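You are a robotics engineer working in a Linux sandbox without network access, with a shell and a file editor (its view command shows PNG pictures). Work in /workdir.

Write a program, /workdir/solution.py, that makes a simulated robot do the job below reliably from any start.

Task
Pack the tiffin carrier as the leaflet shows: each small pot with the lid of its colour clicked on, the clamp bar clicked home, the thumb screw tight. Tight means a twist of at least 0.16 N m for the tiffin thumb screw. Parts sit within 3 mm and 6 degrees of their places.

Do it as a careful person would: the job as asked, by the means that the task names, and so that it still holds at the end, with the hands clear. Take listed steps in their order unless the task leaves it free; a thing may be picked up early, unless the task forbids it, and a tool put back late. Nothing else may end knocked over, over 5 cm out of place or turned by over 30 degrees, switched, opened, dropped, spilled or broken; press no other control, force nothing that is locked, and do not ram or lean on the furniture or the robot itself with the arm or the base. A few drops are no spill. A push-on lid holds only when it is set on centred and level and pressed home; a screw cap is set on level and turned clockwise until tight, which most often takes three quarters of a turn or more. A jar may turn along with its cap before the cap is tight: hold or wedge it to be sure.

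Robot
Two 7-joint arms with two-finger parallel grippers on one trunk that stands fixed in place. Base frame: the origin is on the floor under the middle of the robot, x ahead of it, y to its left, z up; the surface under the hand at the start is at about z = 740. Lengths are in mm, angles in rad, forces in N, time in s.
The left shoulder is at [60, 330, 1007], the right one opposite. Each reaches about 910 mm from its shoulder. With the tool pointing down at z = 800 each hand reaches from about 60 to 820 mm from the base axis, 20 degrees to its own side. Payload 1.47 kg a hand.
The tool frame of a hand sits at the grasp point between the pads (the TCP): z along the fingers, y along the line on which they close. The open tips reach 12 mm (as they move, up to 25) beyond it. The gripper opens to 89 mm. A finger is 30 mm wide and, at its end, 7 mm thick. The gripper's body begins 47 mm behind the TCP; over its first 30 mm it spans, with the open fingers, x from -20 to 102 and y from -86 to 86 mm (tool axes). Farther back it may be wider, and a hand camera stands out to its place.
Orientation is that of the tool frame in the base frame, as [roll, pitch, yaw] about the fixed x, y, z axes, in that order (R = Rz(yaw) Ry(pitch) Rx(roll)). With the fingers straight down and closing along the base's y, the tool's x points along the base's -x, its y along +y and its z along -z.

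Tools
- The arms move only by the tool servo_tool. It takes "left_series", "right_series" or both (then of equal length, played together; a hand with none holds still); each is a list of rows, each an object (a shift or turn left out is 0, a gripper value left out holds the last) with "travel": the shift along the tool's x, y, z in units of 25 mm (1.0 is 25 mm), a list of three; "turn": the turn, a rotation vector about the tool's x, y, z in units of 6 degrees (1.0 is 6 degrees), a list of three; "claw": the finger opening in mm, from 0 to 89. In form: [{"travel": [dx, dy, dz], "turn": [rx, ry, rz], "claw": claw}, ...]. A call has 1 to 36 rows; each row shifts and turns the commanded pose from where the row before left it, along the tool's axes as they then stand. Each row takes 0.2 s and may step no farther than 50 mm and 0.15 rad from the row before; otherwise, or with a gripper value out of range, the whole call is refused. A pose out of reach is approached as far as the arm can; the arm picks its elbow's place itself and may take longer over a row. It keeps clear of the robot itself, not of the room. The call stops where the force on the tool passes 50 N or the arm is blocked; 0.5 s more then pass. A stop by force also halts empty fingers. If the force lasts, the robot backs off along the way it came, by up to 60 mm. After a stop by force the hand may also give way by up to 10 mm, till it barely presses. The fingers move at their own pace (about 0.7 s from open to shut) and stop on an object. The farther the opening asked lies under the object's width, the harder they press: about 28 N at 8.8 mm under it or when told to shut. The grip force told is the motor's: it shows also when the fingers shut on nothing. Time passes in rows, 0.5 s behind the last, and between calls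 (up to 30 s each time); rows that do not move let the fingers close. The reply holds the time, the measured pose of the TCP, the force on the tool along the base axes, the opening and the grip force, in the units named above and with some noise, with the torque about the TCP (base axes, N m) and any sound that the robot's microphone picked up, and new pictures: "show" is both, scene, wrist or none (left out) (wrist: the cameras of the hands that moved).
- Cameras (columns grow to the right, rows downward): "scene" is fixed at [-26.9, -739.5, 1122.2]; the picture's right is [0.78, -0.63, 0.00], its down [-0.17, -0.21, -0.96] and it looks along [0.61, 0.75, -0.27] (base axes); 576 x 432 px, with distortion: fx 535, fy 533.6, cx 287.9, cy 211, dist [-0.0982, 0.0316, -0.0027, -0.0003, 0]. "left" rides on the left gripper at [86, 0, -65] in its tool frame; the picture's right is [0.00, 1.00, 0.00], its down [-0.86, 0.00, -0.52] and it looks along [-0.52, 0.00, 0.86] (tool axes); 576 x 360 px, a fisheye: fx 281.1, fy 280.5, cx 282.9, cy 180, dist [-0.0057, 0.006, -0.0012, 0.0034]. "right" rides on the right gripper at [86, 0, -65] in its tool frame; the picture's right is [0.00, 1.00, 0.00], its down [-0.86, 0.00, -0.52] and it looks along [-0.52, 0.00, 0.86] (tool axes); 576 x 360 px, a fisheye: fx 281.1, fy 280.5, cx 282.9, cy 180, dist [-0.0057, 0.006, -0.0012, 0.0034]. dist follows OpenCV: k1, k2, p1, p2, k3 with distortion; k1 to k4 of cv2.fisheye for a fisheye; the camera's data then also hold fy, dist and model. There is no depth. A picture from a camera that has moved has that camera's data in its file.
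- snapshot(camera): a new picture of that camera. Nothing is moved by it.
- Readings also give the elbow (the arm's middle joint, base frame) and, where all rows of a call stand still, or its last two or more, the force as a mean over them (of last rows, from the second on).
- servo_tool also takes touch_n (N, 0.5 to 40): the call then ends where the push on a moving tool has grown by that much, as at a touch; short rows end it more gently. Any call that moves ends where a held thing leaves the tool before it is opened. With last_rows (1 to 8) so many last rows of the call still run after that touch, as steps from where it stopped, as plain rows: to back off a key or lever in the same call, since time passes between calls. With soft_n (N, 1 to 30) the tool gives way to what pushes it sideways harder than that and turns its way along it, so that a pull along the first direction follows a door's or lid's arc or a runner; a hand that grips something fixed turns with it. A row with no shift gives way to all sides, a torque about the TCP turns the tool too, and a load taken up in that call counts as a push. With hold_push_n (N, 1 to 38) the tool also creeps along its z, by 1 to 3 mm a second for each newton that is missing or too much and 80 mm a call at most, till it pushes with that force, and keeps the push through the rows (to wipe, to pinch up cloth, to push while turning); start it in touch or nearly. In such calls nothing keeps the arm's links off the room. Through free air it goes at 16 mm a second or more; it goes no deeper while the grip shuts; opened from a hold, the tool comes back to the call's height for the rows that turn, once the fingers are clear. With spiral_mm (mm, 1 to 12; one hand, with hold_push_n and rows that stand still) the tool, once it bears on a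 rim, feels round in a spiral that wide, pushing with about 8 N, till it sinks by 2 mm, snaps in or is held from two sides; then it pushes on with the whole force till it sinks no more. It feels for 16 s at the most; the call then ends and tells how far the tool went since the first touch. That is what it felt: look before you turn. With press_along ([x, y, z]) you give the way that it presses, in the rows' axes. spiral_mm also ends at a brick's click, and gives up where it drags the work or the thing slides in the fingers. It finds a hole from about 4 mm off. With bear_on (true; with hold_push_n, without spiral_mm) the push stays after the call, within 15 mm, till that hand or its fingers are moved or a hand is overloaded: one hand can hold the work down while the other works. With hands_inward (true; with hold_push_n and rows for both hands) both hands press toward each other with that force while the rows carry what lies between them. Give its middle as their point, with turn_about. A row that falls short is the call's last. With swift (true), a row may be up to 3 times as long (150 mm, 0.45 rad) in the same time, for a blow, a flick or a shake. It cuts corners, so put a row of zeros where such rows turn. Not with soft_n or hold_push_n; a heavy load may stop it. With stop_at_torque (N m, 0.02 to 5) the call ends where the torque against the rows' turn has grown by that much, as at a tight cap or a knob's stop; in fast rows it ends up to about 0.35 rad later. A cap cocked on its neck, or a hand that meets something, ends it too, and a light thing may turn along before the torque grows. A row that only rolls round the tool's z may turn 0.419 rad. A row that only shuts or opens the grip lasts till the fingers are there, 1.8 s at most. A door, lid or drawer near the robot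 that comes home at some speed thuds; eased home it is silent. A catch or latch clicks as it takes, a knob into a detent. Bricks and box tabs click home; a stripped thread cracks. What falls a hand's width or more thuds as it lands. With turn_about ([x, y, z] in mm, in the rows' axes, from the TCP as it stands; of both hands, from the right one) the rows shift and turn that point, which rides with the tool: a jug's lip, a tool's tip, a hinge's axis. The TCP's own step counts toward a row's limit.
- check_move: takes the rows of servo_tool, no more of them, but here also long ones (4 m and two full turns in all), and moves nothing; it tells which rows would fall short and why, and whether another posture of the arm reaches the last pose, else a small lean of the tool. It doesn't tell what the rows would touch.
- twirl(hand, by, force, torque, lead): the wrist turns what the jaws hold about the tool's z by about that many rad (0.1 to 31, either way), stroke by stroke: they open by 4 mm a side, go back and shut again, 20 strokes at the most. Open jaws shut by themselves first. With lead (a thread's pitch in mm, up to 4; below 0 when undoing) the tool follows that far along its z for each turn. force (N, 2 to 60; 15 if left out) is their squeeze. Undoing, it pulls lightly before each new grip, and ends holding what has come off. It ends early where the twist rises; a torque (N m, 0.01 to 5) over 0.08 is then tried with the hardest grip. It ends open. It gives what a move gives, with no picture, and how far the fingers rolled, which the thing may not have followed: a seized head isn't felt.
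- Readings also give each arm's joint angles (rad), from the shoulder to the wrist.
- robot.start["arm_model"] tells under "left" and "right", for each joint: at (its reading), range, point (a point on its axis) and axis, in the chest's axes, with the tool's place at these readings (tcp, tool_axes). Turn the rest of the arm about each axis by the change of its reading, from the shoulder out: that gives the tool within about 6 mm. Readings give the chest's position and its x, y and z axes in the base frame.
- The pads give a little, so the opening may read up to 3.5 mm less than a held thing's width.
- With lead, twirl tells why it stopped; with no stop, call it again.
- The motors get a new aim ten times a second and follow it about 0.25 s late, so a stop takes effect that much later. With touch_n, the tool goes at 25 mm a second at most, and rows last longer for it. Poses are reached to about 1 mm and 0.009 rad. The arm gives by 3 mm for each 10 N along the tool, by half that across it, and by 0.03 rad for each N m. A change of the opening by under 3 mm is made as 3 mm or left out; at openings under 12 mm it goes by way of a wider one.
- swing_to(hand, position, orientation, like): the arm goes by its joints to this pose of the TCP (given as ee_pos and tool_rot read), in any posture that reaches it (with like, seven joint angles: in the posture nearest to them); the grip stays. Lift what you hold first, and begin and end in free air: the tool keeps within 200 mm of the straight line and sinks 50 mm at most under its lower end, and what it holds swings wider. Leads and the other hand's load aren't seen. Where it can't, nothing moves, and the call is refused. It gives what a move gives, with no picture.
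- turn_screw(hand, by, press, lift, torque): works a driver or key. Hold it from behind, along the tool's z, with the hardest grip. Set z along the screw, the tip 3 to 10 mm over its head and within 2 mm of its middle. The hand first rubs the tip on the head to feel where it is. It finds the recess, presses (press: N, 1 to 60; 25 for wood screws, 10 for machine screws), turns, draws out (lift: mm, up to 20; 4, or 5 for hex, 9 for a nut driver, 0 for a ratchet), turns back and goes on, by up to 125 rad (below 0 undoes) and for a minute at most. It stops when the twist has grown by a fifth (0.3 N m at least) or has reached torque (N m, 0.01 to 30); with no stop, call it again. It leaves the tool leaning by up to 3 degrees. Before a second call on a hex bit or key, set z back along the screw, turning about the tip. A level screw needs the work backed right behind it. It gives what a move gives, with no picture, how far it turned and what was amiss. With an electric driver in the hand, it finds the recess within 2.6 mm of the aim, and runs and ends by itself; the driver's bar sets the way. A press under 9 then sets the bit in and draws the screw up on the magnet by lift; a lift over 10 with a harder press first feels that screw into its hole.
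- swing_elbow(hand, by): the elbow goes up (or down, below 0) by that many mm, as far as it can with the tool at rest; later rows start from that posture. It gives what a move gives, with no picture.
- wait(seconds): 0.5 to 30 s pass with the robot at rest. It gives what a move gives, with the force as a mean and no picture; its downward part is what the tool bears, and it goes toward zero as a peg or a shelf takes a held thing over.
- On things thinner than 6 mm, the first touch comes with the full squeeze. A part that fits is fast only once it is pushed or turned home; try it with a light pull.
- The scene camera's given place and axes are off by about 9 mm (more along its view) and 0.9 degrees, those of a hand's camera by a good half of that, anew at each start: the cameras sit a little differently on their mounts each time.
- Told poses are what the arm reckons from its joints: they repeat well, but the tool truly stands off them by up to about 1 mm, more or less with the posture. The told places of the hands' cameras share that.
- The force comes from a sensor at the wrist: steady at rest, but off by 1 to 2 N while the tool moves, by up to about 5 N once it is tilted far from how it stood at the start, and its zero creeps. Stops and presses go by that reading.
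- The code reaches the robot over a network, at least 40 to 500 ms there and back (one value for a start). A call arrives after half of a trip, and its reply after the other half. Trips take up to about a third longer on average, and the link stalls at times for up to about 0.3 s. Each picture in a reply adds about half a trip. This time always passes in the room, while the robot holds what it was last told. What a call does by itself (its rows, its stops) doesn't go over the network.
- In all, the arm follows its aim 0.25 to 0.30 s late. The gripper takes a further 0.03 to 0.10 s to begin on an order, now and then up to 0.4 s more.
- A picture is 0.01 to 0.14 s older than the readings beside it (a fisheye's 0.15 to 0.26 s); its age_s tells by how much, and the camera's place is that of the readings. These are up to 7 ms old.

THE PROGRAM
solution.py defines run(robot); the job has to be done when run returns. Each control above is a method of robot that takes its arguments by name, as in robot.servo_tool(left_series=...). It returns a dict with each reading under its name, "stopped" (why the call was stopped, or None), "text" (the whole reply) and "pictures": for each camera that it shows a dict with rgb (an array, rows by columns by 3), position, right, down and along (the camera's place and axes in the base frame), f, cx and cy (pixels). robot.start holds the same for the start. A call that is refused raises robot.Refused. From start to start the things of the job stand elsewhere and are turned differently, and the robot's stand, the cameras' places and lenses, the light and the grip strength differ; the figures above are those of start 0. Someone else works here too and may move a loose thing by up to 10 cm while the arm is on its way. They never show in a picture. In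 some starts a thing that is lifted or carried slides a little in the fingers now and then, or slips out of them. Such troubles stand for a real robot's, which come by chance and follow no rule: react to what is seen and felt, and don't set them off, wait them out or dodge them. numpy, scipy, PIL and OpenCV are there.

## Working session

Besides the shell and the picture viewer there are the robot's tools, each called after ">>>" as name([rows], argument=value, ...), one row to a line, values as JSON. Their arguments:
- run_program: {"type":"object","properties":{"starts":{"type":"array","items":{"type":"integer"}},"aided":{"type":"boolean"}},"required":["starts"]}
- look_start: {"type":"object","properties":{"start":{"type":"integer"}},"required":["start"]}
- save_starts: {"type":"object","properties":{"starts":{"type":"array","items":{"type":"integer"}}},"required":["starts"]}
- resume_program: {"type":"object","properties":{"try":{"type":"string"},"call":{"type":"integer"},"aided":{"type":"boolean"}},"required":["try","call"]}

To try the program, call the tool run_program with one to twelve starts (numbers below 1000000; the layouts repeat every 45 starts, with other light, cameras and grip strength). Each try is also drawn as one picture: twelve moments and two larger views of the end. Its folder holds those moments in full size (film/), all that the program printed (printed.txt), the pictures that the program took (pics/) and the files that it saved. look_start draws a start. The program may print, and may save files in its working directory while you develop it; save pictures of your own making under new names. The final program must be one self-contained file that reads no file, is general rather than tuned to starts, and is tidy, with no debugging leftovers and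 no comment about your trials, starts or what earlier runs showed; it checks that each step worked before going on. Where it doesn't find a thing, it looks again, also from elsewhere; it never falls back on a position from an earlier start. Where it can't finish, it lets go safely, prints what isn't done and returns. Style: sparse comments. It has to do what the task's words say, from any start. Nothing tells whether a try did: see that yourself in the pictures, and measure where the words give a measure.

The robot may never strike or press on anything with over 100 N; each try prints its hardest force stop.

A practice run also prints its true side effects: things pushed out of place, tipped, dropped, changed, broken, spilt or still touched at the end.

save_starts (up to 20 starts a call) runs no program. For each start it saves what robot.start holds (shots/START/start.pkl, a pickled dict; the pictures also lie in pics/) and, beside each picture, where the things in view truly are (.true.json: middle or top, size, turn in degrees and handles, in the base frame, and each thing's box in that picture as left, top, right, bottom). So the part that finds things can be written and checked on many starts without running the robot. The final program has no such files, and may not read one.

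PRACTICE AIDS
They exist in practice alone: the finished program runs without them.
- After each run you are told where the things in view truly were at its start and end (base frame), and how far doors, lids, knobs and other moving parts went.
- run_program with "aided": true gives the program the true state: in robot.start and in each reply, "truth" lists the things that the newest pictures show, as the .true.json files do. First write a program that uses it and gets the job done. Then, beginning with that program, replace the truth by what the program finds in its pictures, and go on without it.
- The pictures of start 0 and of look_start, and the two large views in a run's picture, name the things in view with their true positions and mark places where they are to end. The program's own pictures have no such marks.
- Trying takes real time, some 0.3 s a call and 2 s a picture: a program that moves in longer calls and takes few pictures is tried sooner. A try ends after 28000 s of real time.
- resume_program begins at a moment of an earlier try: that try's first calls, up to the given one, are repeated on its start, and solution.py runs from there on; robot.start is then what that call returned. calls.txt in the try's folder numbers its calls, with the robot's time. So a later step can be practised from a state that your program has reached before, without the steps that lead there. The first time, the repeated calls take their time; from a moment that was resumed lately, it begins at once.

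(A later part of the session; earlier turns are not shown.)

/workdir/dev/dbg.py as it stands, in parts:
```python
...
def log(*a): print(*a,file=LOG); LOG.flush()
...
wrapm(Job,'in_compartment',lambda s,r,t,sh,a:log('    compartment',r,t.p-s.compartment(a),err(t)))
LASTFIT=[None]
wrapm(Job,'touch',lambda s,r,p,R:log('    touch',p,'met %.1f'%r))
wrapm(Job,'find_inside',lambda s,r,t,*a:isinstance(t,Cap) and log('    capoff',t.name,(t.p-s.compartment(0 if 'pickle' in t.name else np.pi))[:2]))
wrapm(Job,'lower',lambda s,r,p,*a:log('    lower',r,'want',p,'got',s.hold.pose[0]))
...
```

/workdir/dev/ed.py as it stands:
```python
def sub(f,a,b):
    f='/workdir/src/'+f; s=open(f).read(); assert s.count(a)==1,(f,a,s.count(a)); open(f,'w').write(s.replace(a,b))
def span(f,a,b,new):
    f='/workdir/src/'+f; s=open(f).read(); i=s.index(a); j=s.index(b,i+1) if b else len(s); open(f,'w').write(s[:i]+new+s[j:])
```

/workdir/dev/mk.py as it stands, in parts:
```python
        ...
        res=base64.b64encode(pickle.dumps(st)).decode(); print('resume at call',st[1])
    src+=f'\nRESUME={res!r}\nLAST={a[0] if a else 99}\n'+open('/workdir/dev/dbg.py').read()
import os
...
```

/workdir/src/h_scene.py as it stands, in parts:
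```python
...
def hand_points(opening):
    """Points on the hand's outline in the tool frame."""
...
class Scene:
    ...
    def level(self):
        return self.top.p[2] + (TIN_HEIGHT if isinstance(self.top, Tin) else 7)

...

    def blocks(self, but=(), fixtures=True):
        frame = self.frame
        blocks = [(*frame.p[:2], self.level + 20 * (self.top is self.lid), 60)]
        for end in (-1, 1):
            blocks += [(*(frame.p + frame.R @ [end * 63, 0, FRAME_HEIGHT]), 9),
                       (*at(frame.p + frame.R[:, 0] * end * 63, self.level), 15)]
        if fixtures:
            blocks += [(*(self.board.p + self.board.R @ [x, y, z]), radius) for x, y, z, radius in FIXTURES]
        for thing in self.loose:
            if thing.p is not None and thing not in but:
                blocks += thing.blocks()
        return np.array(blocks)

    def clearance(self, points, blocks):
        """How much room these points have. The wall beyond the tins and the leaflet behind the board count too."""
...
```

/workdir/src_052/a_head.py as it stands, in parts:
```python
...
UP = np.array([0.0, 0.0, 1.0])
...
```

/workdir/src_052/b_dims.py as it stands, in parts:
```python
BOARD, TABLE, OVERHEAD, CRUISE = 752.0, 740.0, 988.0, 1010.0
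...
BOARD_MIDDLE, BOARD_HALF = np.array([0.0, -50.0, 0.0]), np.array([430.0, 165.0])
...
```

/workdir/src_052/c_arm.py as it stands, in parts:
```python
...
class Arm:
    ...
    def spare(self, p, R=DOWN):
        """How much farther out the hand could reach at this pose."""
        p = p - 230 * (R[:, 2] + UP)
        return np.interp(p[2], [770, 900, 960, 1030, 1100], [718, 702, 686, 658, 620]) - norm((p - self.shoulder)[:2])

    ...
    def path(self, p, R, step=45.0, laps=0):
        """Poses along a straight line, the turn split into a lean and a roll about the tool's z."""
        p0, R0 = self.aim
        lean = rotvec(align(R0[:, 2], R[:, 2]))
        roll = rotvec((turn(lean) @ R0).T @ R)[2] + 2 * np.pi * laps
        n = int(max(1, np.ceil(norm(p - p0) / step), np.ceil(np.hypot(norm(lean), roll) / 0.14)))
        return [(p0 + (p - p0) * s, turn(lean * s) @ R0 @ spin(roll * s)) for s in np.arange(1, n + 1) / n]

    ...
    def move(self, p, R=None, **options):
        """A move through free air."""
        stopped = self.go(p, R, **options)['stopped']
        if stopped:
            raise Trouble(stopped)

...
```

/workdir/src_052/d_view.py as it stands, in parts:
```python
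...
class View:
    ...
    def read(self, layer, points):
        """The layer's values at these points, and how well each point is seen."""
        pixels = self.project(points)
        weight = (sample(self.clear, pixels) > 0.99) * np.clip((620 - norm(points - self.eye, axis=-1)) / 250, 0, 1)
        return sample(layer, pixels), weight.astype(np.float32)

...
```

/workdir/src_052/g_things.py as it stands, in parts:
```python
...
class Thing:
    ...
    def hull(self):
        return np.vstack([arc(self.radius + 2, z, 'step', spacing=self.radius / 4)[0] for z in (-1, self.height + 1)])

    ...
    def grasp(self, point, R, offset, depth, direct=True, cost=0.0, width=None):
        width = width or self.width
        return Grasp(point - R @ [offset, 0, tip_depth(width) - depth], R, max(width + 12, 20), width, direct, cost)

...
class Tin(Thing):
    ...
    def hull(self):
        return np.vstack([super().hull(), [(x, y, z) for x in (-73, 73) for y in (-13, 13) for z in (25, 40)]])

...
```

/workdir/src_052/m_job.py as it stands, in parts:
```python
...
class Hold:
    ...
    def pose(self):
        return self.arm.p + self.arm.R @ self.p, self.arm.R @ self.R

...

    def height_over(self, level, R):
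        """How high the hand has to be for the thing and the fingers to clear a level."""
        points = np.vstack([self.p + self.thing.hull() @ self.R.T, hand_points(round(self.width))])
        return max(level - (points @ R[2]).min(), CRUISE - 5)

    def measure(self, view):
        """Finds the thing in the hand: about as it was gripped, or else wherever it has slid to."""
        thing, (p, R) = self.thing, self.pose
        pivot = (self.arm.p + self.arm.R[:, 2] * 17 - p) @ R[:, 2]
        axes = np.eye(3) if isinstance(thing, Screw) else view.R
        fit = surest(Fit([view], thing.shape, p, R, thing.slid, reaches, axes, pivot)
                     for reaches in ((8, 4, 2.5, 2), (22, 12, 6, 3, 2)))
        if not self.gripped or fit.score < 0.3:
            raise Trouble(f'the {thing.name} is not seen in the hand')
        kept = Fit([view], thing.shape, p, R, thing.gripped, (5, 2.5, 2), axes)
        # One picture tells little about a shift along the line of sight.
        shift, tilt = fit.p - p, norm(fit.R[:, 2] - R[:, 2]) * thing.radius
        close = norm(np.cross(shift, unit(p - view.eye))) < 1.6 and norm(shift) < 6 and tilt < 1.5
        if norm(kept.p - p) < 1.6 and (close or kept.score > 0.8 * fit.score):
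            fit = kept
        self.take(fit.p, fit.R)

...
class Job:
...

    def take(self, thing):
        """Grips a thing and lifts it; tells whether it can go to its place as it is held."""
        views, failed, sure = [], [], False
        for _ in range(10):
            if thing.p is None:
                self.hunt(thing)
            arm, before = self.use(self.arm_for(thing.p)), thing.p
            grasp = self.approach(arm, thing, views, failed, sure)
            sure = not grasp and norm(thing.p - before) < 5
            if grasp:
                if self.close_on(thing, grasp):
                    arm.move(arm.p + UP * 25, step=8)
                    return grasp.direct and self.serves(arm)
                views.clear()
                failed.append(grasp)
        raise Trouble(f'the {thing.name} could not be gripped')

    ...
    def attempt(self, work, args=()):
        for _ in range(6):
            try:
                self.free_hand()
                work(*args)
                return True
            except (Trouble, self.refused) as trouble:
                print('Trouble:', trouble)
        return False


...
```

>>> run_program(starts=[102,104,106,107,108,109,111,113], aided=true)

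```text
start 102: the program ran to its end; ended at 971 s after 446 calls; force stops 0; side effects: none; picture: runs/053_start102/film.png
truly, at the start (base frame, mm): rice tin middle [541.0, 214.0, 774.0], turned 145.0 degrees; dal tin middle [533.0, 425.0, 774.0], turned 81.0 degrees; egg curry tin middle [324.0, 372.0, 774.0], turned 11.0 degrees; divided tin middle [320.0, 215.0, 774.0], turned -90.0 degrees; chutney pot middle [410.0, -249.0, 764.0], turned -76.0 degrees; laddoo middle [318.0, -238.0, 768.0], turned 35.0 degrees; pickle pot middle [425.0, -371.0, 764.0], turned 123.0 degrees; laddoo middle [256.0, -291.0, 768.0], turned -2.0 degrees; tiffin lid middle [535.0, -142.0, 765.0], turned -5.0 degrees; chutney pot lid middle [256.0, -165.0, 758.0], turned 114.0 degrees; pickle pot lid middle [259.0, -13.0, 758.0], turned 82.0 degrees; tiffin clamp bar middle [485.0, -305.0, 770.0], turned -90.0 degrees; tiffin thumb screw middle [313.0, -10.0, 767.0], turned 0.0 degrees; tiffin frame middle [450.0, 40.0, 856.0], turned -90.0 degrees; tiffin parts board middle [400.0, 40.0, 757.0], turned -90.0 degrees
truly, at the end (base frame, mm): rice tin middle [449.0, 37.0, 780.0], turned 89.0 degrees; dal tin middle [449.0, 37.0, 820.0], turned -91.0 degrees; egg curry tin middle [449.0, 37.0, 860.0], turned 89.0 degrees; divided tin middle [449.0, 38.0, 900.0], turned -91.0 degrees; chutney pot middle [482.0, 37.0, 895.0], turned -87.0 degrees; laddoo middle [449.0, 71.0, 899.0], turned 113.0 degrees; pickle pot middle [415.0, 38.0, 895.0], turned 122.0 degrees; laddoo middle [449.0, 4.0, 899.0], turned 76.0 degrees; tiffin lid middle [448.0, 38.0, 931.0], turned -29.0 degrees; chutney pot lid middle [482.0, 37.0, 904.0], turned 74.0 degrees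; pickle pot lid middle [415.0, 38.0, 904.0], turned 70.0 degrees; tiffin clamp bar middle [450.0, 39.0, 957.0], turned -91.0 degrees; tiffin thumb screw middle [450.0, 39.0, 964.0], turned -56.0 degrees
steps done 17 calls 446 shots 96 1249s

start 104: the program ran to its end; ended at 1290 s after 530 calls; force stops 0; side effects: none; picture: runs/053_start104/film.png
truly, at the start (base frame, mm): rice tin middle [485.0, 165.0, 774.0], turned -90.0 degrees; dal tin middle [492.0, 397.0, 774.0], turned 139.0 degrees; egg curry tin middle [301.0, 429.0, 773.0], turned 10.0 degrees; divided tin middle [274.0, 146.0, 774.0], turned 91.0 degrees; chutney pot middle [369.0, -361.0, 764.0], turned -144.0 degrees; laddoo middle [302.0, -202.0, 768.0], turned -29.0 degrees; pickle pot middle [308.0, 20.0, 764.0], turned -36.0 degrees; laddoo middle [240.0, -307.0, 768.0], turned 110.0 degrees; tiffin lid middle [479.0, -207.0, 765.0], turned 94.0 degrees; chutney pot lid middle [246.0, -77.0, 758.0], turned -13.0 degrees; pickle pot lid middle [404.0, -426.0, 758.0], turned 174.0 degrees; tiffin clamp bar middle [485.0, -355.0, 770.0], turned -90.0 degrees; tiffin thumb screw middle [215.0, -187.0, 751.0], turned 157.0 degrees; tiffin frame middle [450.0, -10.0, 856.0], turned -90.0 degrees; tiffin parts board middle [400.0, -10.0, 757.0], turned -90.0 degrees
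truly, at the end (base frame, mm): rice tin middle [446.0, -10.0, 780.0], turned -88.0 degrees; dal tin middle [446.0, -11.0, 820.0], turned 92.0 degrees; egg curry tin middle [446.0, -10.0, 860.0], turned -89.0 degrees; divided tin middle [447.0, -10.0, 900.0], turned 91.0 degrees; chutney pot middle [479.0, -9.0, 895.0], turned 177.0 degrees; laddoo middle [446.0, 24.0, 899.0], turned 43.0 degrees; laddoo middle [448.0, -43.0, 899.0], turned -159.0 degrees; tiffin lid middle [446.0, -10.0, 931.0], turned 83.0 degrees; chutney pot lid middle [479.0, -9.0, 904.0], turned -61.0 degrees; pickle pot lid middle [413.0, -11.0, 904.0], turned -174.0 degrees; tiffin clamp bar middle [447.0, -10.0, 957.0], turned 92.0 degrees; tiffin thumb screw middle [447.0, -10.0, 964.0], turned -26.0 degrees
steps done 17 calls 530 shots 109 1614s

start 106: the program ran to its end; ended at 1420 s after 706 calls; force stops 0; side effects: tf sweet1 on the floor; picture: runs/053_start106/film.png
truly, at the start (base frame, mm): rice tin middle [516.0, 309.0, 774.0], turned -153.0 degrees; dal tin middle [461.0, 505.0, 774.0], turned -67.0 degrees; egg curry tin middle [294.0, 480.0, 774.0], turned 85.0 degrees; divided tin middle [320.0, 315.0, 774.0], turned -90.0 degrees; chutney pot middle [275.0, -64.0, 764.0], turned 14.0 degrees; laddoo middle [433.0, -186.0, 768.0], turned 145.0 degrees; pickle pot middle [398.0, -113.0, 764.0], turned 88.0 degrees; laddoo middle [239.0, 17.0, 768.0], turned 15.0 degrees; tiffin lid middle [514.0, -22.0, 765.0], turned 5.0 degrees; chutney pot lid middle [269.0, 194.0, 758.0], turned 121.0 degrees; pickle pot lid middle [411.0, 19.0, 758.0], turned 87.0 degrees; tiffin clamp bar middle [485.0, -205.0, 770.0], turned -90.0 degrees; tiffin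 thumb screw middle [368.0, -227.0, 767.0], turned 115.0 degrees; tiffin frame middle [450.0, 140.0, 856.0], turned -90.0 degrees; tiffin parts board middle [400.0, 140.0, 757.0], turned -90.0 degrees; tiffin leaflet middle [763.0, 123.0, 873.0], turned -87.0 degrees
truly, at the end (base frame, mm): rice tin middle [450.0, 139.0, 780.0], turned -89.0 degrees; dal tin middle [450.0, 139.0, 820.0], turned 91.0 degrees; egg curry tin middle [451.0, 140.0, 860.0], turned 91.0 degrees; divided tin middle [450.0, 140.0, 900.0], turned -89.0 degrees; tiffin lid middle [450.0, 140.0, 931.0], turned -25.0 degrees; chutney pot lid middle [483.0, 141.0, 904.0], turned 63.0 degrees; pickle pot lid middle [415.0, 139.0, 904.0], turned 177.0 degrees; tiffin clamp bar middle [450.0, 140.0, 957.0], turned -89.0 degrees; tiffin thumb screw middle [450.0, 140.0, 964.0], turned -61.0 degrees; tiffin frame middle [450.0, 140.0, 856.0], turned -89.0 degrees; tiffin parts board middle [400.0, 140.0, 757.0], turned -90.0 degrees
  !! TROUBLE 301 stopped in row 4 (right hand): the held thing left the tool; the commanded pose is now the measured 
Trouble: stopped in row 4 (right hand): the held thing left the tool; the commanded pose is now the measured one
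  !! hunt first laddoo
  !! TROUBLE 348 the first laddoo is not found
Trouble: the first laddoo is not found
  !! hunt first laddoo
  !! TROUBLE 396 the first laddoo is not found
Trouble: the first laddoo is not found
  !! hunt first laddoo
  !! TROUBLE 444 the first laddoo is not found
Trouble: the first laddoo is not found
  !! hunt first laddoo
  !! TROUBLE 492 the first laddoo is not found
Trouble: the first laddoo is not found
  !! hunt first laddoo
  !! TROUBLE 540 the first laddoo is not found
Trouble: the first laddoo is not found
  !! set_aside
Not done: the first laddoo in its place
steps done 17 calls 706 shots 211 1614s

start 107: the program ran to its end; ended at 1131 s after 476 calls; force stops 0; side effects: none; picture: runs/053_start107/film.png
truly, at the start (base frame, mm): rice tin middle [498.0, 257.0, 774.0], turned 14.0 degrees; dal tin middle [531.0, 478.0, 774.0], turned -109.0 degrees; egg curry tin middle [337.0, 457.0, 774.0], turned 92.0 degrees; divided tin middle [318.0, 206.0, 774.0], turned 89.0 degrees; chutney pot middle [280.0, -165.0, 764.0], turned -158.0 degrees; laddoo middle [348.0, -179.0, 768.0], turned 12.0 degrees; pickle pot middle [249.0, -309.0, 764.0], turned 77.0 degrees; laddoo middle [275.0, 54.0, 768.0], turned -39.0 degrees; tiffin lid middle [554.0, -73.0, 765.0], turned 28.0 degrees; chutney pot lid middle [396.0, -89.0, 758.0], turned -48.0 degrees; pickle pot lid middle [418.0, -215.0, 758.0], turned 30.0 degrees; tiffin clamp bar middle [485.0, -255.0, 770.0], turned -90.0 degrees; tiffin thumb screw middle [416.0, -293.0, 767.0], turned -127.0 degrees; tiffin frame middle [450.0, 90.0, 856.0], turned -90.0 degrees; tiffin parts board middle [400.0, 90.0, 757.0], turned -90.0 degrees
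truly, at the end (base frame, mm): rice tin middle [448.0, 88.0, 780.0], turned 88.0 degrees; dal tin middle [447.0, 88.0, 820.0], turned -92.0 degrees; egg curry tin middle [447.0, 88.0, 860.0], turned 88.0 degrees; divided tin middle [447.0, 89.0, 900.0], turned 88.0 degrees; chutney pot middle [480.0, 88.0, 895.0], turned 169.0 degrees; laddoo middle [448.0, 122.0, 899.0], turned 79.0 degrees; pickle pot middle [413.0, 90.0, 895.0], turned -16.0 degrees; laddoo middle [446.0, 56.0, 899.0], turned -12.0 degrees; tiffin lid middle [447.0, 88.0, 931.0], turned -12.0 degrees; chutney pot lid middle [480.0, 88.0, 904.0], turned -81.0 degrees; pickle pot lid middle [413.0, 90.0, 904.0], turned 17.0 degrees; tiffin clamp bar middle [448.0, 89.0, 957.0], turned -92.0 degrees; tiffin thumb screw middle [448.0, 89.0, 964.0], turned -52.0 degrees
steps done 17 calls 476 shots 104 1381s

start 108: the program ran to its end; ended at 1295 s after 530 calls; force stops 0; side effects: none; picture: runs/053_start108/film.png
truly, at the start (base frame, mm): rice tin middle [535.0, 215.0, 774.0], turned -90.0 degrees; dal tin middle [599.0, 404.0, 774.0], turned -25.0 degrees; egg curry tin middle [391.0, 422.0, 774.0], turned 92.0 degrees; divided tin middle [340.0, 109.0, 774.0], turned 7.0 degrees; chutney pot middle [308.0, -327.0, 764.0], turned 64.0 degrees; laddoo middle [297.0, -386.0, 768.0], turned -141.0 degrees; pickle pot middle [437.0, -146.0, 764.0], turned -17.0 degrees; laddoo middle [302.0, -217.0, 768.0], turned -6.0 degrees; tiffin lid middle [535.0, -140.0, 765.0], turned -90.0 degrees; chutney pot lid middle [296.0, -143.0, 758.0], turned 57.0 degrees; pickle pot lid middle [445.0, -342.0, 758.0], turned -133.0 degrees; tiffin clamp bar middle [535.0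, -305.0, 770.0], turned -90.0 degrees; tiffin thumb screw middle [485.0, -284.0, 767.0], turned -149.0 degrees; tiffin frame middle [500.0, 40.0, 856.0], turned -90.0 degrees; tiffin parts board middle [450.0, 40.0, 757.0], turned -90.0 degrees
truly, at the end (base frame, mm): rice tin middle [499.0, 40.0, 780.0], turned -92.0 degrees; dal tin middle [499.0, 39.0, 820.0], turned -92.0 degrees; egg curry tin middle [500.0, 39.0, 860.0], turned 87.0 degrees; divided tin middle [500.0, 40.0, 900.0], turned 87.0 degrees; chutney pot middle [531.0, 38.0, 895.0], turned 78.0 degrees; laddoo middle [499.0, 7.0, 899.0], turned -47.0 degrees; pickle pot middle [466.0, 42.0, 895.0], turned -30.0 degrees; laddoo middle [502.0, 73.0, 899.0], turned 66.0 degrees; tiffin lid middle [499.0, 40.0, 931.0], turned -112.0 degrees; chutney pot lid middle [531.0, 38.0, 904.0], turned 24.0 degrees; pickle pot lid middle [466.0, 42.0, 904.0], turned -137.0 degrees; tiffin clamp bar middle [500.0, 40.0, 957.0], turned -93.0 degrees; tiffin thumb screw middle [500.0, 40.0, 964.0], turned -88.0 degrees
  !! TROUBLE 57 stopped in row 4 (left hand): the held thing left the tool; the commanded pose is now the measured o
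Trouble: stopped in row 4 (left hand): the held thing left the tool; the commanded pose is now the measured one
  !! TROUBLE 58 stopped in row 1 (left hand): the held thing left the tool; the commanded pose is now the measured o
Trouble: stopped in row 1 (left hand): the held thing left the tool; the commanded pose is now the measured one
  !! set_aside
  !! TROUBLE 85 the rice tin does not go into its place
Trouble: the rice tin does not go into its place
  !! TROUBLE 227 stopped in row 11 (right hand): the held thing left the tool; the commanded pose is now the measured
Trouble: stopped in row 11 (right hand): the held thing left the tool; the commanded pose is now the measured one
  !! set_aside
steps done 17 calls 530 shots 116 1504s

start 109: the program ran to its end; ended at 1414 s after 591 calls; force stops 0; side effects: none; picture: runs/053_start109/film.png
truly, at the start (base frame, mm): rice tin middle [485.0, 265.0, 774.0], turned -90.0 degrees; dal tin middle [514.0, 503.0, 774.0], turned -126.0 degrees; egg curry tin middle [319.0, 505.0, 774.0], turned 124.0 degrees; divided tin middle [316.0, 317.0, 774.0], turned -175.0 degrees; chutney pot middle [343.0, 106.0, 764.0], turned 37.0 degrees; laddoo middle [428.0, -335.0, 768.0], turned -47.0 degrees; pickle pot middle [298.0, 32.0, 764.0], turned -108.0 degrees; laddoo middle [261.0, -428.0, 757.0], turned -179.0 degrees; tiffin lid middle [511.0, -87.0, 765.0], turned -69.0 degrees; chutney pot lid middle [241.0, 29.0, 758.0], turned 96.0 degrees; pickle pot lid middle [346.0, -139.0, 758.0], turned 78.0 degrees; tiffin clamp bar middle [485.0, -255.0, 770.0], turned -90.0 degrees; tiffin thumb screw middle [366.0, -62.0, 767.0], turned -78.0 degrees; tiffin frame middle [450.0, 90.0,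 856.0], turned -90.0 degrees; tiffin parts board middle [400.0, 90.0, 757.0], turned -90.0 degrees
truly, at the end (base frame, mm): rice tin middle [451.0, 90.0, 780.0], turned 90.0 degrees; dal tin middle [451.0, 90.0, 820.0], turned -89.0 degrees; egg curry tin middle [451.0, 90.0, 860.0], turned -90.0 degrees; divided tin middle [451.0, 91.0, 900.0], turned -89.0 degrees; laddoo middle [451.0, 56.0, 899.0], turned 45.0 degrees; pickle pot middle [416.0, 89.0, 895.0], turned -98.0 degrees; laddoo middle [450.0, 125.0, 900.0], turned 91.0 degrees; tiffin lid middle [451.0, 90.0, 931.0], turned -89.0 degrees; chutney pot lid middle [484.0, 91.0, 904.0], turned 39.0 degrees; pickle pot lid middle [416.0, 89.0, 904.0], turned 58.0 degrees; tiffin clamp bar middle [451.0, 90.0, 957.0], turned -89.0 degrees; tiffin thumb screw middle [451.0, 90.0, 964.0], turned -51.0 degrees
  !! set_aside
  !! set_aside
  !! TROUBLE 397 the second laddoo does not sit in its place
Trouble: the second laddoo does not sit in its place
  !! set_aside
  !! TROUBLE 477 stopped in row 4 (right hand): the held thing left the tool; the commanded pose is now the measured 
Trouble: stopped in row 4 (right hand): the held thing left the tool; the commanded pose is now the measured one
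steps done 17 calls 591 shots 118 1692s

start 111: the program ran to its end; ended at 1097 s after 508 calls; force stops 0; side effects: none; picture: runs/053_start111/film.png
truly, at the start (base frame, mm): rice tin middle [516.0, 269.0, 774.0], turned 28.0 degrees; dal tin middle [532.0, 474.0, 774.0], turned -95.0 degrees; egg curry tin middle [320.0, 477.0, 774.0], turned -172.0 degrees; divided tin middle [320.0, 265.0, 774.0], turned -90.0 degrees; chutney pot middle [256.0, -95.0, 764.0], turned 176.0 degrees; laddoo middle [403.0, -302.0, 768.0], turned -35.0 degrees; pickle pot middle [432.0, -211.0, 764.0], turned -96.0 degrees; laddoo middle [413.0, -140.0, 768.0], turned 19.0 degrees; tiffin lid middle [553.0, -88.0, 765.0], turned -135.0 degrees; chutney pot lid middle [290.0, 112.0, 758.0], turned 58.0 degrees; pickle pot lid middle [251.0, -286.0, 758.0], turned 179.0 degrees; tiffin clamp bar middle [485.0, -255.0, 770.0], turned -90.0 degrees; tiffin thumb screw middle [343.0, -333.0, 767.0], turned -51.0 degrees; tiffin frame middle [450.0, 90.0, 856.0], turned -90.0 degrees; tiffin parts board middle [400.0, 90.0, 757.0], turned -90.0 degrees; tiffin leaflet middle [778.0, 162.0, 873.0], turned -90.0 degrees
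truly, at the end (base frame, mm): rice tin middle [448.0, 90.0, 780.0], turned 86.0 degrees; dal tin middle [448.0, 90.0, 820.0], turned -95.0 degrees; egg curry tin middle [449.0, 90.0, 860.0], turned 84.0 degrees; divided tin middle [449.0, 90.0, 900.0], turned -95.0 degrees; chutney pot middle [482.0, 87.0, 895.0], turned 122.0 degrees; laddoo middle [452.0, 123.0, 899.0], turned 50.0 degrees; pickle pot middle [416.0, 93.0, 895.0], turned -102.0 degrees; laddoo middle [446.0, 57.0, 899.0], turned 85.0 degrees; tiffin lid middle [449.0, 90.0, 931.0], turned -176.0 degrees; chutney pot lid middle [482.0, 87.0, 904.0], turned -6.0 degrees; pickle pot lid middle [416.0, 93.0, 904.0], turned 164.0 degrees; tiffin clamp bar middle [449.0, 90.0, 957.0], turned -95.0 degrees; tiffin thumb screw middle [449.0, 90.0, 964.0], turned -42.0 degrees
  !! set_aside
steps done 17 calls 508 shots 105 1437s

start 113: the program ran to its end; ended at 1234 s after 498 calls; force stops 0; side effects: none; picture: runs/053_start113/film.png
truly, at the start (base frame, mm): rice tin middle [585.0, 265.0, 774.0], turned -90.0 degrees; dal tin middle [620.0, 437.0, 774.0], turned -71.0 degrees; egg curry tin middle [417.0, 482.0, 774.0], turned 109.0 degrees; divided tin middle [409.0, 297.0, 774.0], turned -171.0 degrees; chutney pot middle [388.0, -24.0, 764.0], turned 161.0 degrees; laddoo middle [501.0, -302.0, 768.0], turned 114.0 degrees; pickle pot middle [528.0, -124.0, 764.0], turned -70.0 degrees; laddoo middle [526.0, -48.0, 768.0], turned -120.0 degrees; tiffin lid middle [672.0, -204.0, 764.0], turned 88.0 degrees; chutney pot lid middle [400.0, 59.0, 758.0], turned -44.0 degrees; pickle pot lid middle [403.0, -185.0, 758.0], turned -145.0 degrees; tiffin clamp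 bar middle [585.0, -255.0, 770.0], turned -90.0 degrees; tiffin thumb screw middle [516.0, -235.0, 767.0], turned -9.0 degrees; tiffin frame middle [550.0, 90.0, 856.0], turned -90.0 degrees; tiffin parts board middle [500.0, 90.0, 757.0], turned -90.0 degrees
truly, at the end (base frame, mm): rice tin middle [548.0, 88.0, 780.0], turned 89.0 degrees; dal tin middle [548.0, 89.0, 820.0], turned -91.0 degrees; egg curry tin middle [548.0, 88.0, 860.0], turned -91.0 degrees; divided tin middle [548.0, 88.0, 900.0], turned -90.0 degrees; chutney pot middle [582.0, 88.0, 895.0], turned 121.0 degrees; laddoo middle [548.0, 55.0, 899.0], turned -156.0 degrees; pickle pot middle [515.0, 88.0, 895.0], turned -90.0 degrees; laddoo middle [548.0, 122.0, 899.0], turned -72.0 degrees; tiffin lid middle [548.0, 87.0, 931.0], turned -62.0 degrees; pickle pot lid middle [515.0, 88.0, 904.0], turned -165.0 degrees; tiffin clamp bar middle [548.0, 89.0, 957.0], turned -90.0 degrees; tiffin thumb screw middle [548.0, 89.0, 964.0], turned -57.0 degrees
  !! TROUBLE 82 stopped in row 4 (left hand): the held thing left the tool; the commanded pose is now the measured o
Trouble: stopped in row 4 (left hand): the held thing left the tool; the commanded pose is now the measured one
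steps done 17 calls 498 shots 107 1501s
```

```bash
cd /workdir; cat > dev/cut.sh <<'E'
#!/bin/bash
# cut.sh RUN from to : log lines between two calls, shortened
awk "/^  c$2 /,/^  c$3 /" runs/$1*/log.txt | grep -v "  shot\|      fit" | sed 's/stopped in row \([0-9]*\) (\w* hand): the force.*/STOP \1/; s/stopped in row \([0-9]*\) (\w* hand): the held.*/LEFT \1/; s/ E[-0-9,]* / /; s/ q7 [-0-9.]*//; s/ servo//; s/ T[-0-9.]* / /' | cut -c1-150
E
chmod +x dev/cut.sh; dev/cut.sh 053_start106 292 304; echo; dev/cut.sh 053_start108 56 60; echo; dev/cut.sh 053_start108 224 229; python3 dev/lp.py 053_start109 | cut -c13-200
```

```text
  c292 r n8  p [ 238.8   16.1 1010.6] yaw -120 lean 0 F [ 0.1 -0.3 -0.6] w 44.0 0.1  
  c293 r n1 {'show': 'wrist'} p [ 239.1   16.3 1010.6] yaw -120 lean 0 F [ 0.1 -0.3  0.1] w 44.0 0.1  
    take first laddoo [239.3  17.3 752. ] err [0.3 0.3 0. ] dyaw 0.0 tilt 0/0 sc 1.00 n 70
     grasp first laddoo [239.3  17.3 789.2] yaw -120 lean 0 True 32.3 room 20.7
  c294 r n3  p [238.9  18.  884.7] yaw -120 lean 0 F [ 0.1 -0.4  0.3] w 44.0 0.0  
  c295 r n1 {'show': 'wrist'} p [238.9  17.5 884.5] yaw -120 lean 0 F [ 0.  -0.8  0. ] w 44.0 0.0  
    take first laddoo [239.2  17.2 752. ] err [0.2 0.2 0. ] dyaw 0.0 tilt 0/0 sc 1.00 n 140
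     grasp first laddoo [239.2  17.2 789.2] yaw -120 lean 0 True 32.3 room 20.7
  c296 r n2  p [238.6  16.9 827.5] yaw -120 lean 0 F [-0.1 -0.5  0.1] w 44.0 0.0  
  c297 r n1 {'show': 'wrist'} p [238.6  16.6 827.7] yaw -120 lean 0 F [ 0.  -0.2 -0.2] w 44.0 0.1  
    take first laddoo [239.1  17.2 752. ] err [0.1 0.2 0. ] dyaw 0.0 tilt 0/0 sc 1.00 n 209
     grasp first laddoo [239.1  17.2 789.2] yaw -120 lean 0 True 32.3 room 20.7
  c298 r n3 {'touch_n': 8} p [239.4  16.7 813. ] yaw -120 lean 0 F [-0.1 -0.5 -0.1] w 44.0 0.0  
  c299 r n8 {'touch_n': 5} p [239.3  17.  789.4] yaw -120 lean 0 F [ 0.  -0.5  0. ] w 44.0 0.0  
  c300 r n1  p [239.5  17.1 789.6] yaw -120 lean 0 F [-0.6 -1.7  2.1] w 31.3 9.3  
  c301 r n4  p [239.5  16.9 814.9] yaw -120 lean 1 F [-0.1 -0.8 -0.5] w 30.5 0.0 LEFT 4
  !! TROUBLE 301 LEFT 4
  c302 r n17  p [ 238.8   16.8 1010.8] yaw -120 lean 1 F [-0.1 -0.9 -0.4] w 30.5 0.2  ['heard: thud']
STEP 10 the first laddoo in its place
     grasp first laddoo [239.4  16.8 789.2] yaw -120 lean -0 True 32.3 room 20.6
  c303 r n1  p [ 239.    17.3 1010.5] yaw -120 lean 0 F [-0.2 -0.5 -0.4] w 44.3 0.0  
  c304 r n1 {'show': 'wrist'} p [ 239.    17.3 1010.4] yaw -120 lean 0 F [-0.1 -0.7 -0.2] w 44.3 0.1  

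  c56 l n1  p [590.4 216.  805. ] yaw 90 lean 0 F [ 0.  -0.5  0.4] w 5.6 27.0  
  c57 l n4  p [590.4 216.8 830. ] yaw 90 lean 0 F [-0.1  0.2  0.1] w 0.0 22.5 LEFT 4
  !! TROUBLE 57 LEFT 4
  c58 l n15  p [590.3 216.3 840.2] yaw 90 lean 0 F [0.1 0.3 0.3] w 0.0 23.2 LEFT 1
  !! TROUBLE 58 LEFT 1
  c59 l n15  p [ 590.2  215.4 1009.8] yaw 90 lean 0 F [-0.3  0.1 -0.1] w 0.0 22.6  
STEP 1 the rice tin in the frame
     grasp rice tin [590.4 217.1 805.4] yaw 90 lean -0 True 5.7 room 35.1
  c60 l n1  p [ 590.8  216.8 1009.7] yaw 90 lean 0 F [0.1 0.  0.1] w 20.1 0.0  

  c224 r n1  p [ 302.7 -323.9  791.3] yaw 150 lean 0 F [-0.5  0.   0.4] w 34.1 16.0  
  c225 r n4  p [ 302.1 -324.   816.5] yaw 150 lean 0 F [-0.1  0.2  0.1] w 34.1 16.3  
  c226 r n8  p [ 302.1 -324.3 1028.5] yaw 150 lean 0 F [0.2 0.6 0.2] w 33.5 15.3  
  c227 r n15  p [ 464.   -60.5 1028.8] yaw 171 lean 0 F [ 0.2  0.1 -0.1] w 28.8 0.1 LEFT 11
  !! TROUBLE 227 LEFT 11
STEP 6 the chutney pot in its compartment
     grasp chutney pot [468.8 -63.8 794.3] yaw 80 lean -30 False 34.0 room 6.9
  c228 r n12  p [ 469.1  -63.9 1009.4] yaw 80 lean 0 F [-0.1 -0.2  0.6] w 45.6 0.1  
  c229 r n1 {'show': 'wrist'} p [ 469.2  -64.  1009.7] yaw 80 lean 0 F [-0.1 -0.2  0.7] w 45.6 0.0  
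 331 r yaw -89 hp [-1.   0.2 37. ] w 32.0 hand  33.6,-0.7 got  34.6,-0.5 dz  1.6 - F [-0.8 -0.1 -0.2] | seen  34.2,-0.6 true  34.0, 0.4 True
 354 r yaw -89 hp [-1.   0.3 36.7] w 32.4 hand  34.7, 0.9 got  33.8, 0.8 dz  1.5 - F [-0.8  0.4 -0.3] | seen  36.2, 0.7 true  37.0, 0.6 False
 393 r yaw -89 hp [-0.5 -0.  36.9] w 32.4 hand  33.6, 0.1 got  33.1,-0.0 dz  1.6 - F [-1.1  0.4 -0.5] | seen  35.2, 1.6 true  35.0, 1.4 False
 433 r yaw -89 hp [-0.6  0.1 37.2] w 32.8 hand  33.3, 0.4 got  32.6, 0.2 dz  1.9 - F [-0.9  0.8 -0.6] | seen  34.6, 0.9 true  34.0, 0.3 True
64 35.06642683 35.01646697] [0.74836435 0.75683201 1.22332557] 1.1268282657776008 0.5191255843638614
```

```bash
cd /workdir && python3 - <<'E'
import sys; sys.path.insert(0,'dev')
from ed import *
sub('m_job.py',"""                    arm.move(arm.p + UP * 25, step=8)
                    return grasp.direct""","""                    self.lift()
                    return grasp.direct""")
sub('m_job.py',"""    def take(self, thing):
        \"\"\"Grips""",'''    def lift(self):
        """Up and, as far as there is room, in from the board's edge."""
        arm, thing, scene = self.arm, self.hold.thing, self.scene
        points, blocks = arm.p + self.hold.outline() @ arm.R.T, scene.blocks([thing])
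        shares = () if isinstance(thing, (Bar, Screw)) else (1, 0.6, 0.3)
        for way in (UP * 55 + share * scene.inward(thing.p, thing.radius + 40) for share in shares):
            room = min(scene.clearance(points + way * s, blocks) for s in np.linspace(0.1, 1, 10))
            if room > 6 and arm.spare(arm.p + way) > 0:
                return arm.move(arm.p + way, step=12)
        arm.move(arm.p + UP * 25, step=8)

    def take(self, thing):
        """Grips''')
span('m_job.py',"    def height_over(self, level, R):","    def measure(self, view):",'''    def outline(self):
        """Points on the thing and the hand, in the tool frame."""
        return np.vstack([self.p + self.thing.hull() @ self.R.T, hand_points(round(self.width))])

    def height_over(self, level, R):
        """How high the hand has to be for the thing and the fingers to clear a level."""
        return max(level - (self.outline() @ R[2]).min(), CRUISE - 5)

''')
sub('h_scene.py',"    def blocks(self, but=(), fixtures=True):",'''    def inward(self, p, margin):
        """The shift that brings a place this far within the board's edge."""
        local, limit = ((p - self.board.p) @ self.board.R)[:2], BOARD_HALF - margin
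        return self.board.R[:, :2] @ (np.clip(local, -limit, limit) - local)

    def blocks(self, but=(), fixtures=True):''')
sub('m_job.py',"        for _ in range(6):\n            try:","        for _ in range(8):\n            try:")
E
grep -q "'lift'" dev/dbg.py || python3 - <<'E'
s=open('/workdir/dev/dbg.py').read()
s=s.replace("LASTFIT=[None]\n","LASTFIT=[None]\nwrapm(Job,'lift',lambda s,r:log('    lifted',s.hold.thing.name,'by',s.hold.pose[0]-s.hold.thing.p,'inward',s.scene.inward(s.hold.thing.p,s.hold.thing.radius+40)[:2]))\n",1)
open('/workdir/dev/dbg.py','w').write(s)
E
awk 'length>120{print FILENAME": "FNR": "length}' src/*.py; python3 dev/mk.py; rm -rf src_054; cp -r src src_054
```

```text
(no output)
```

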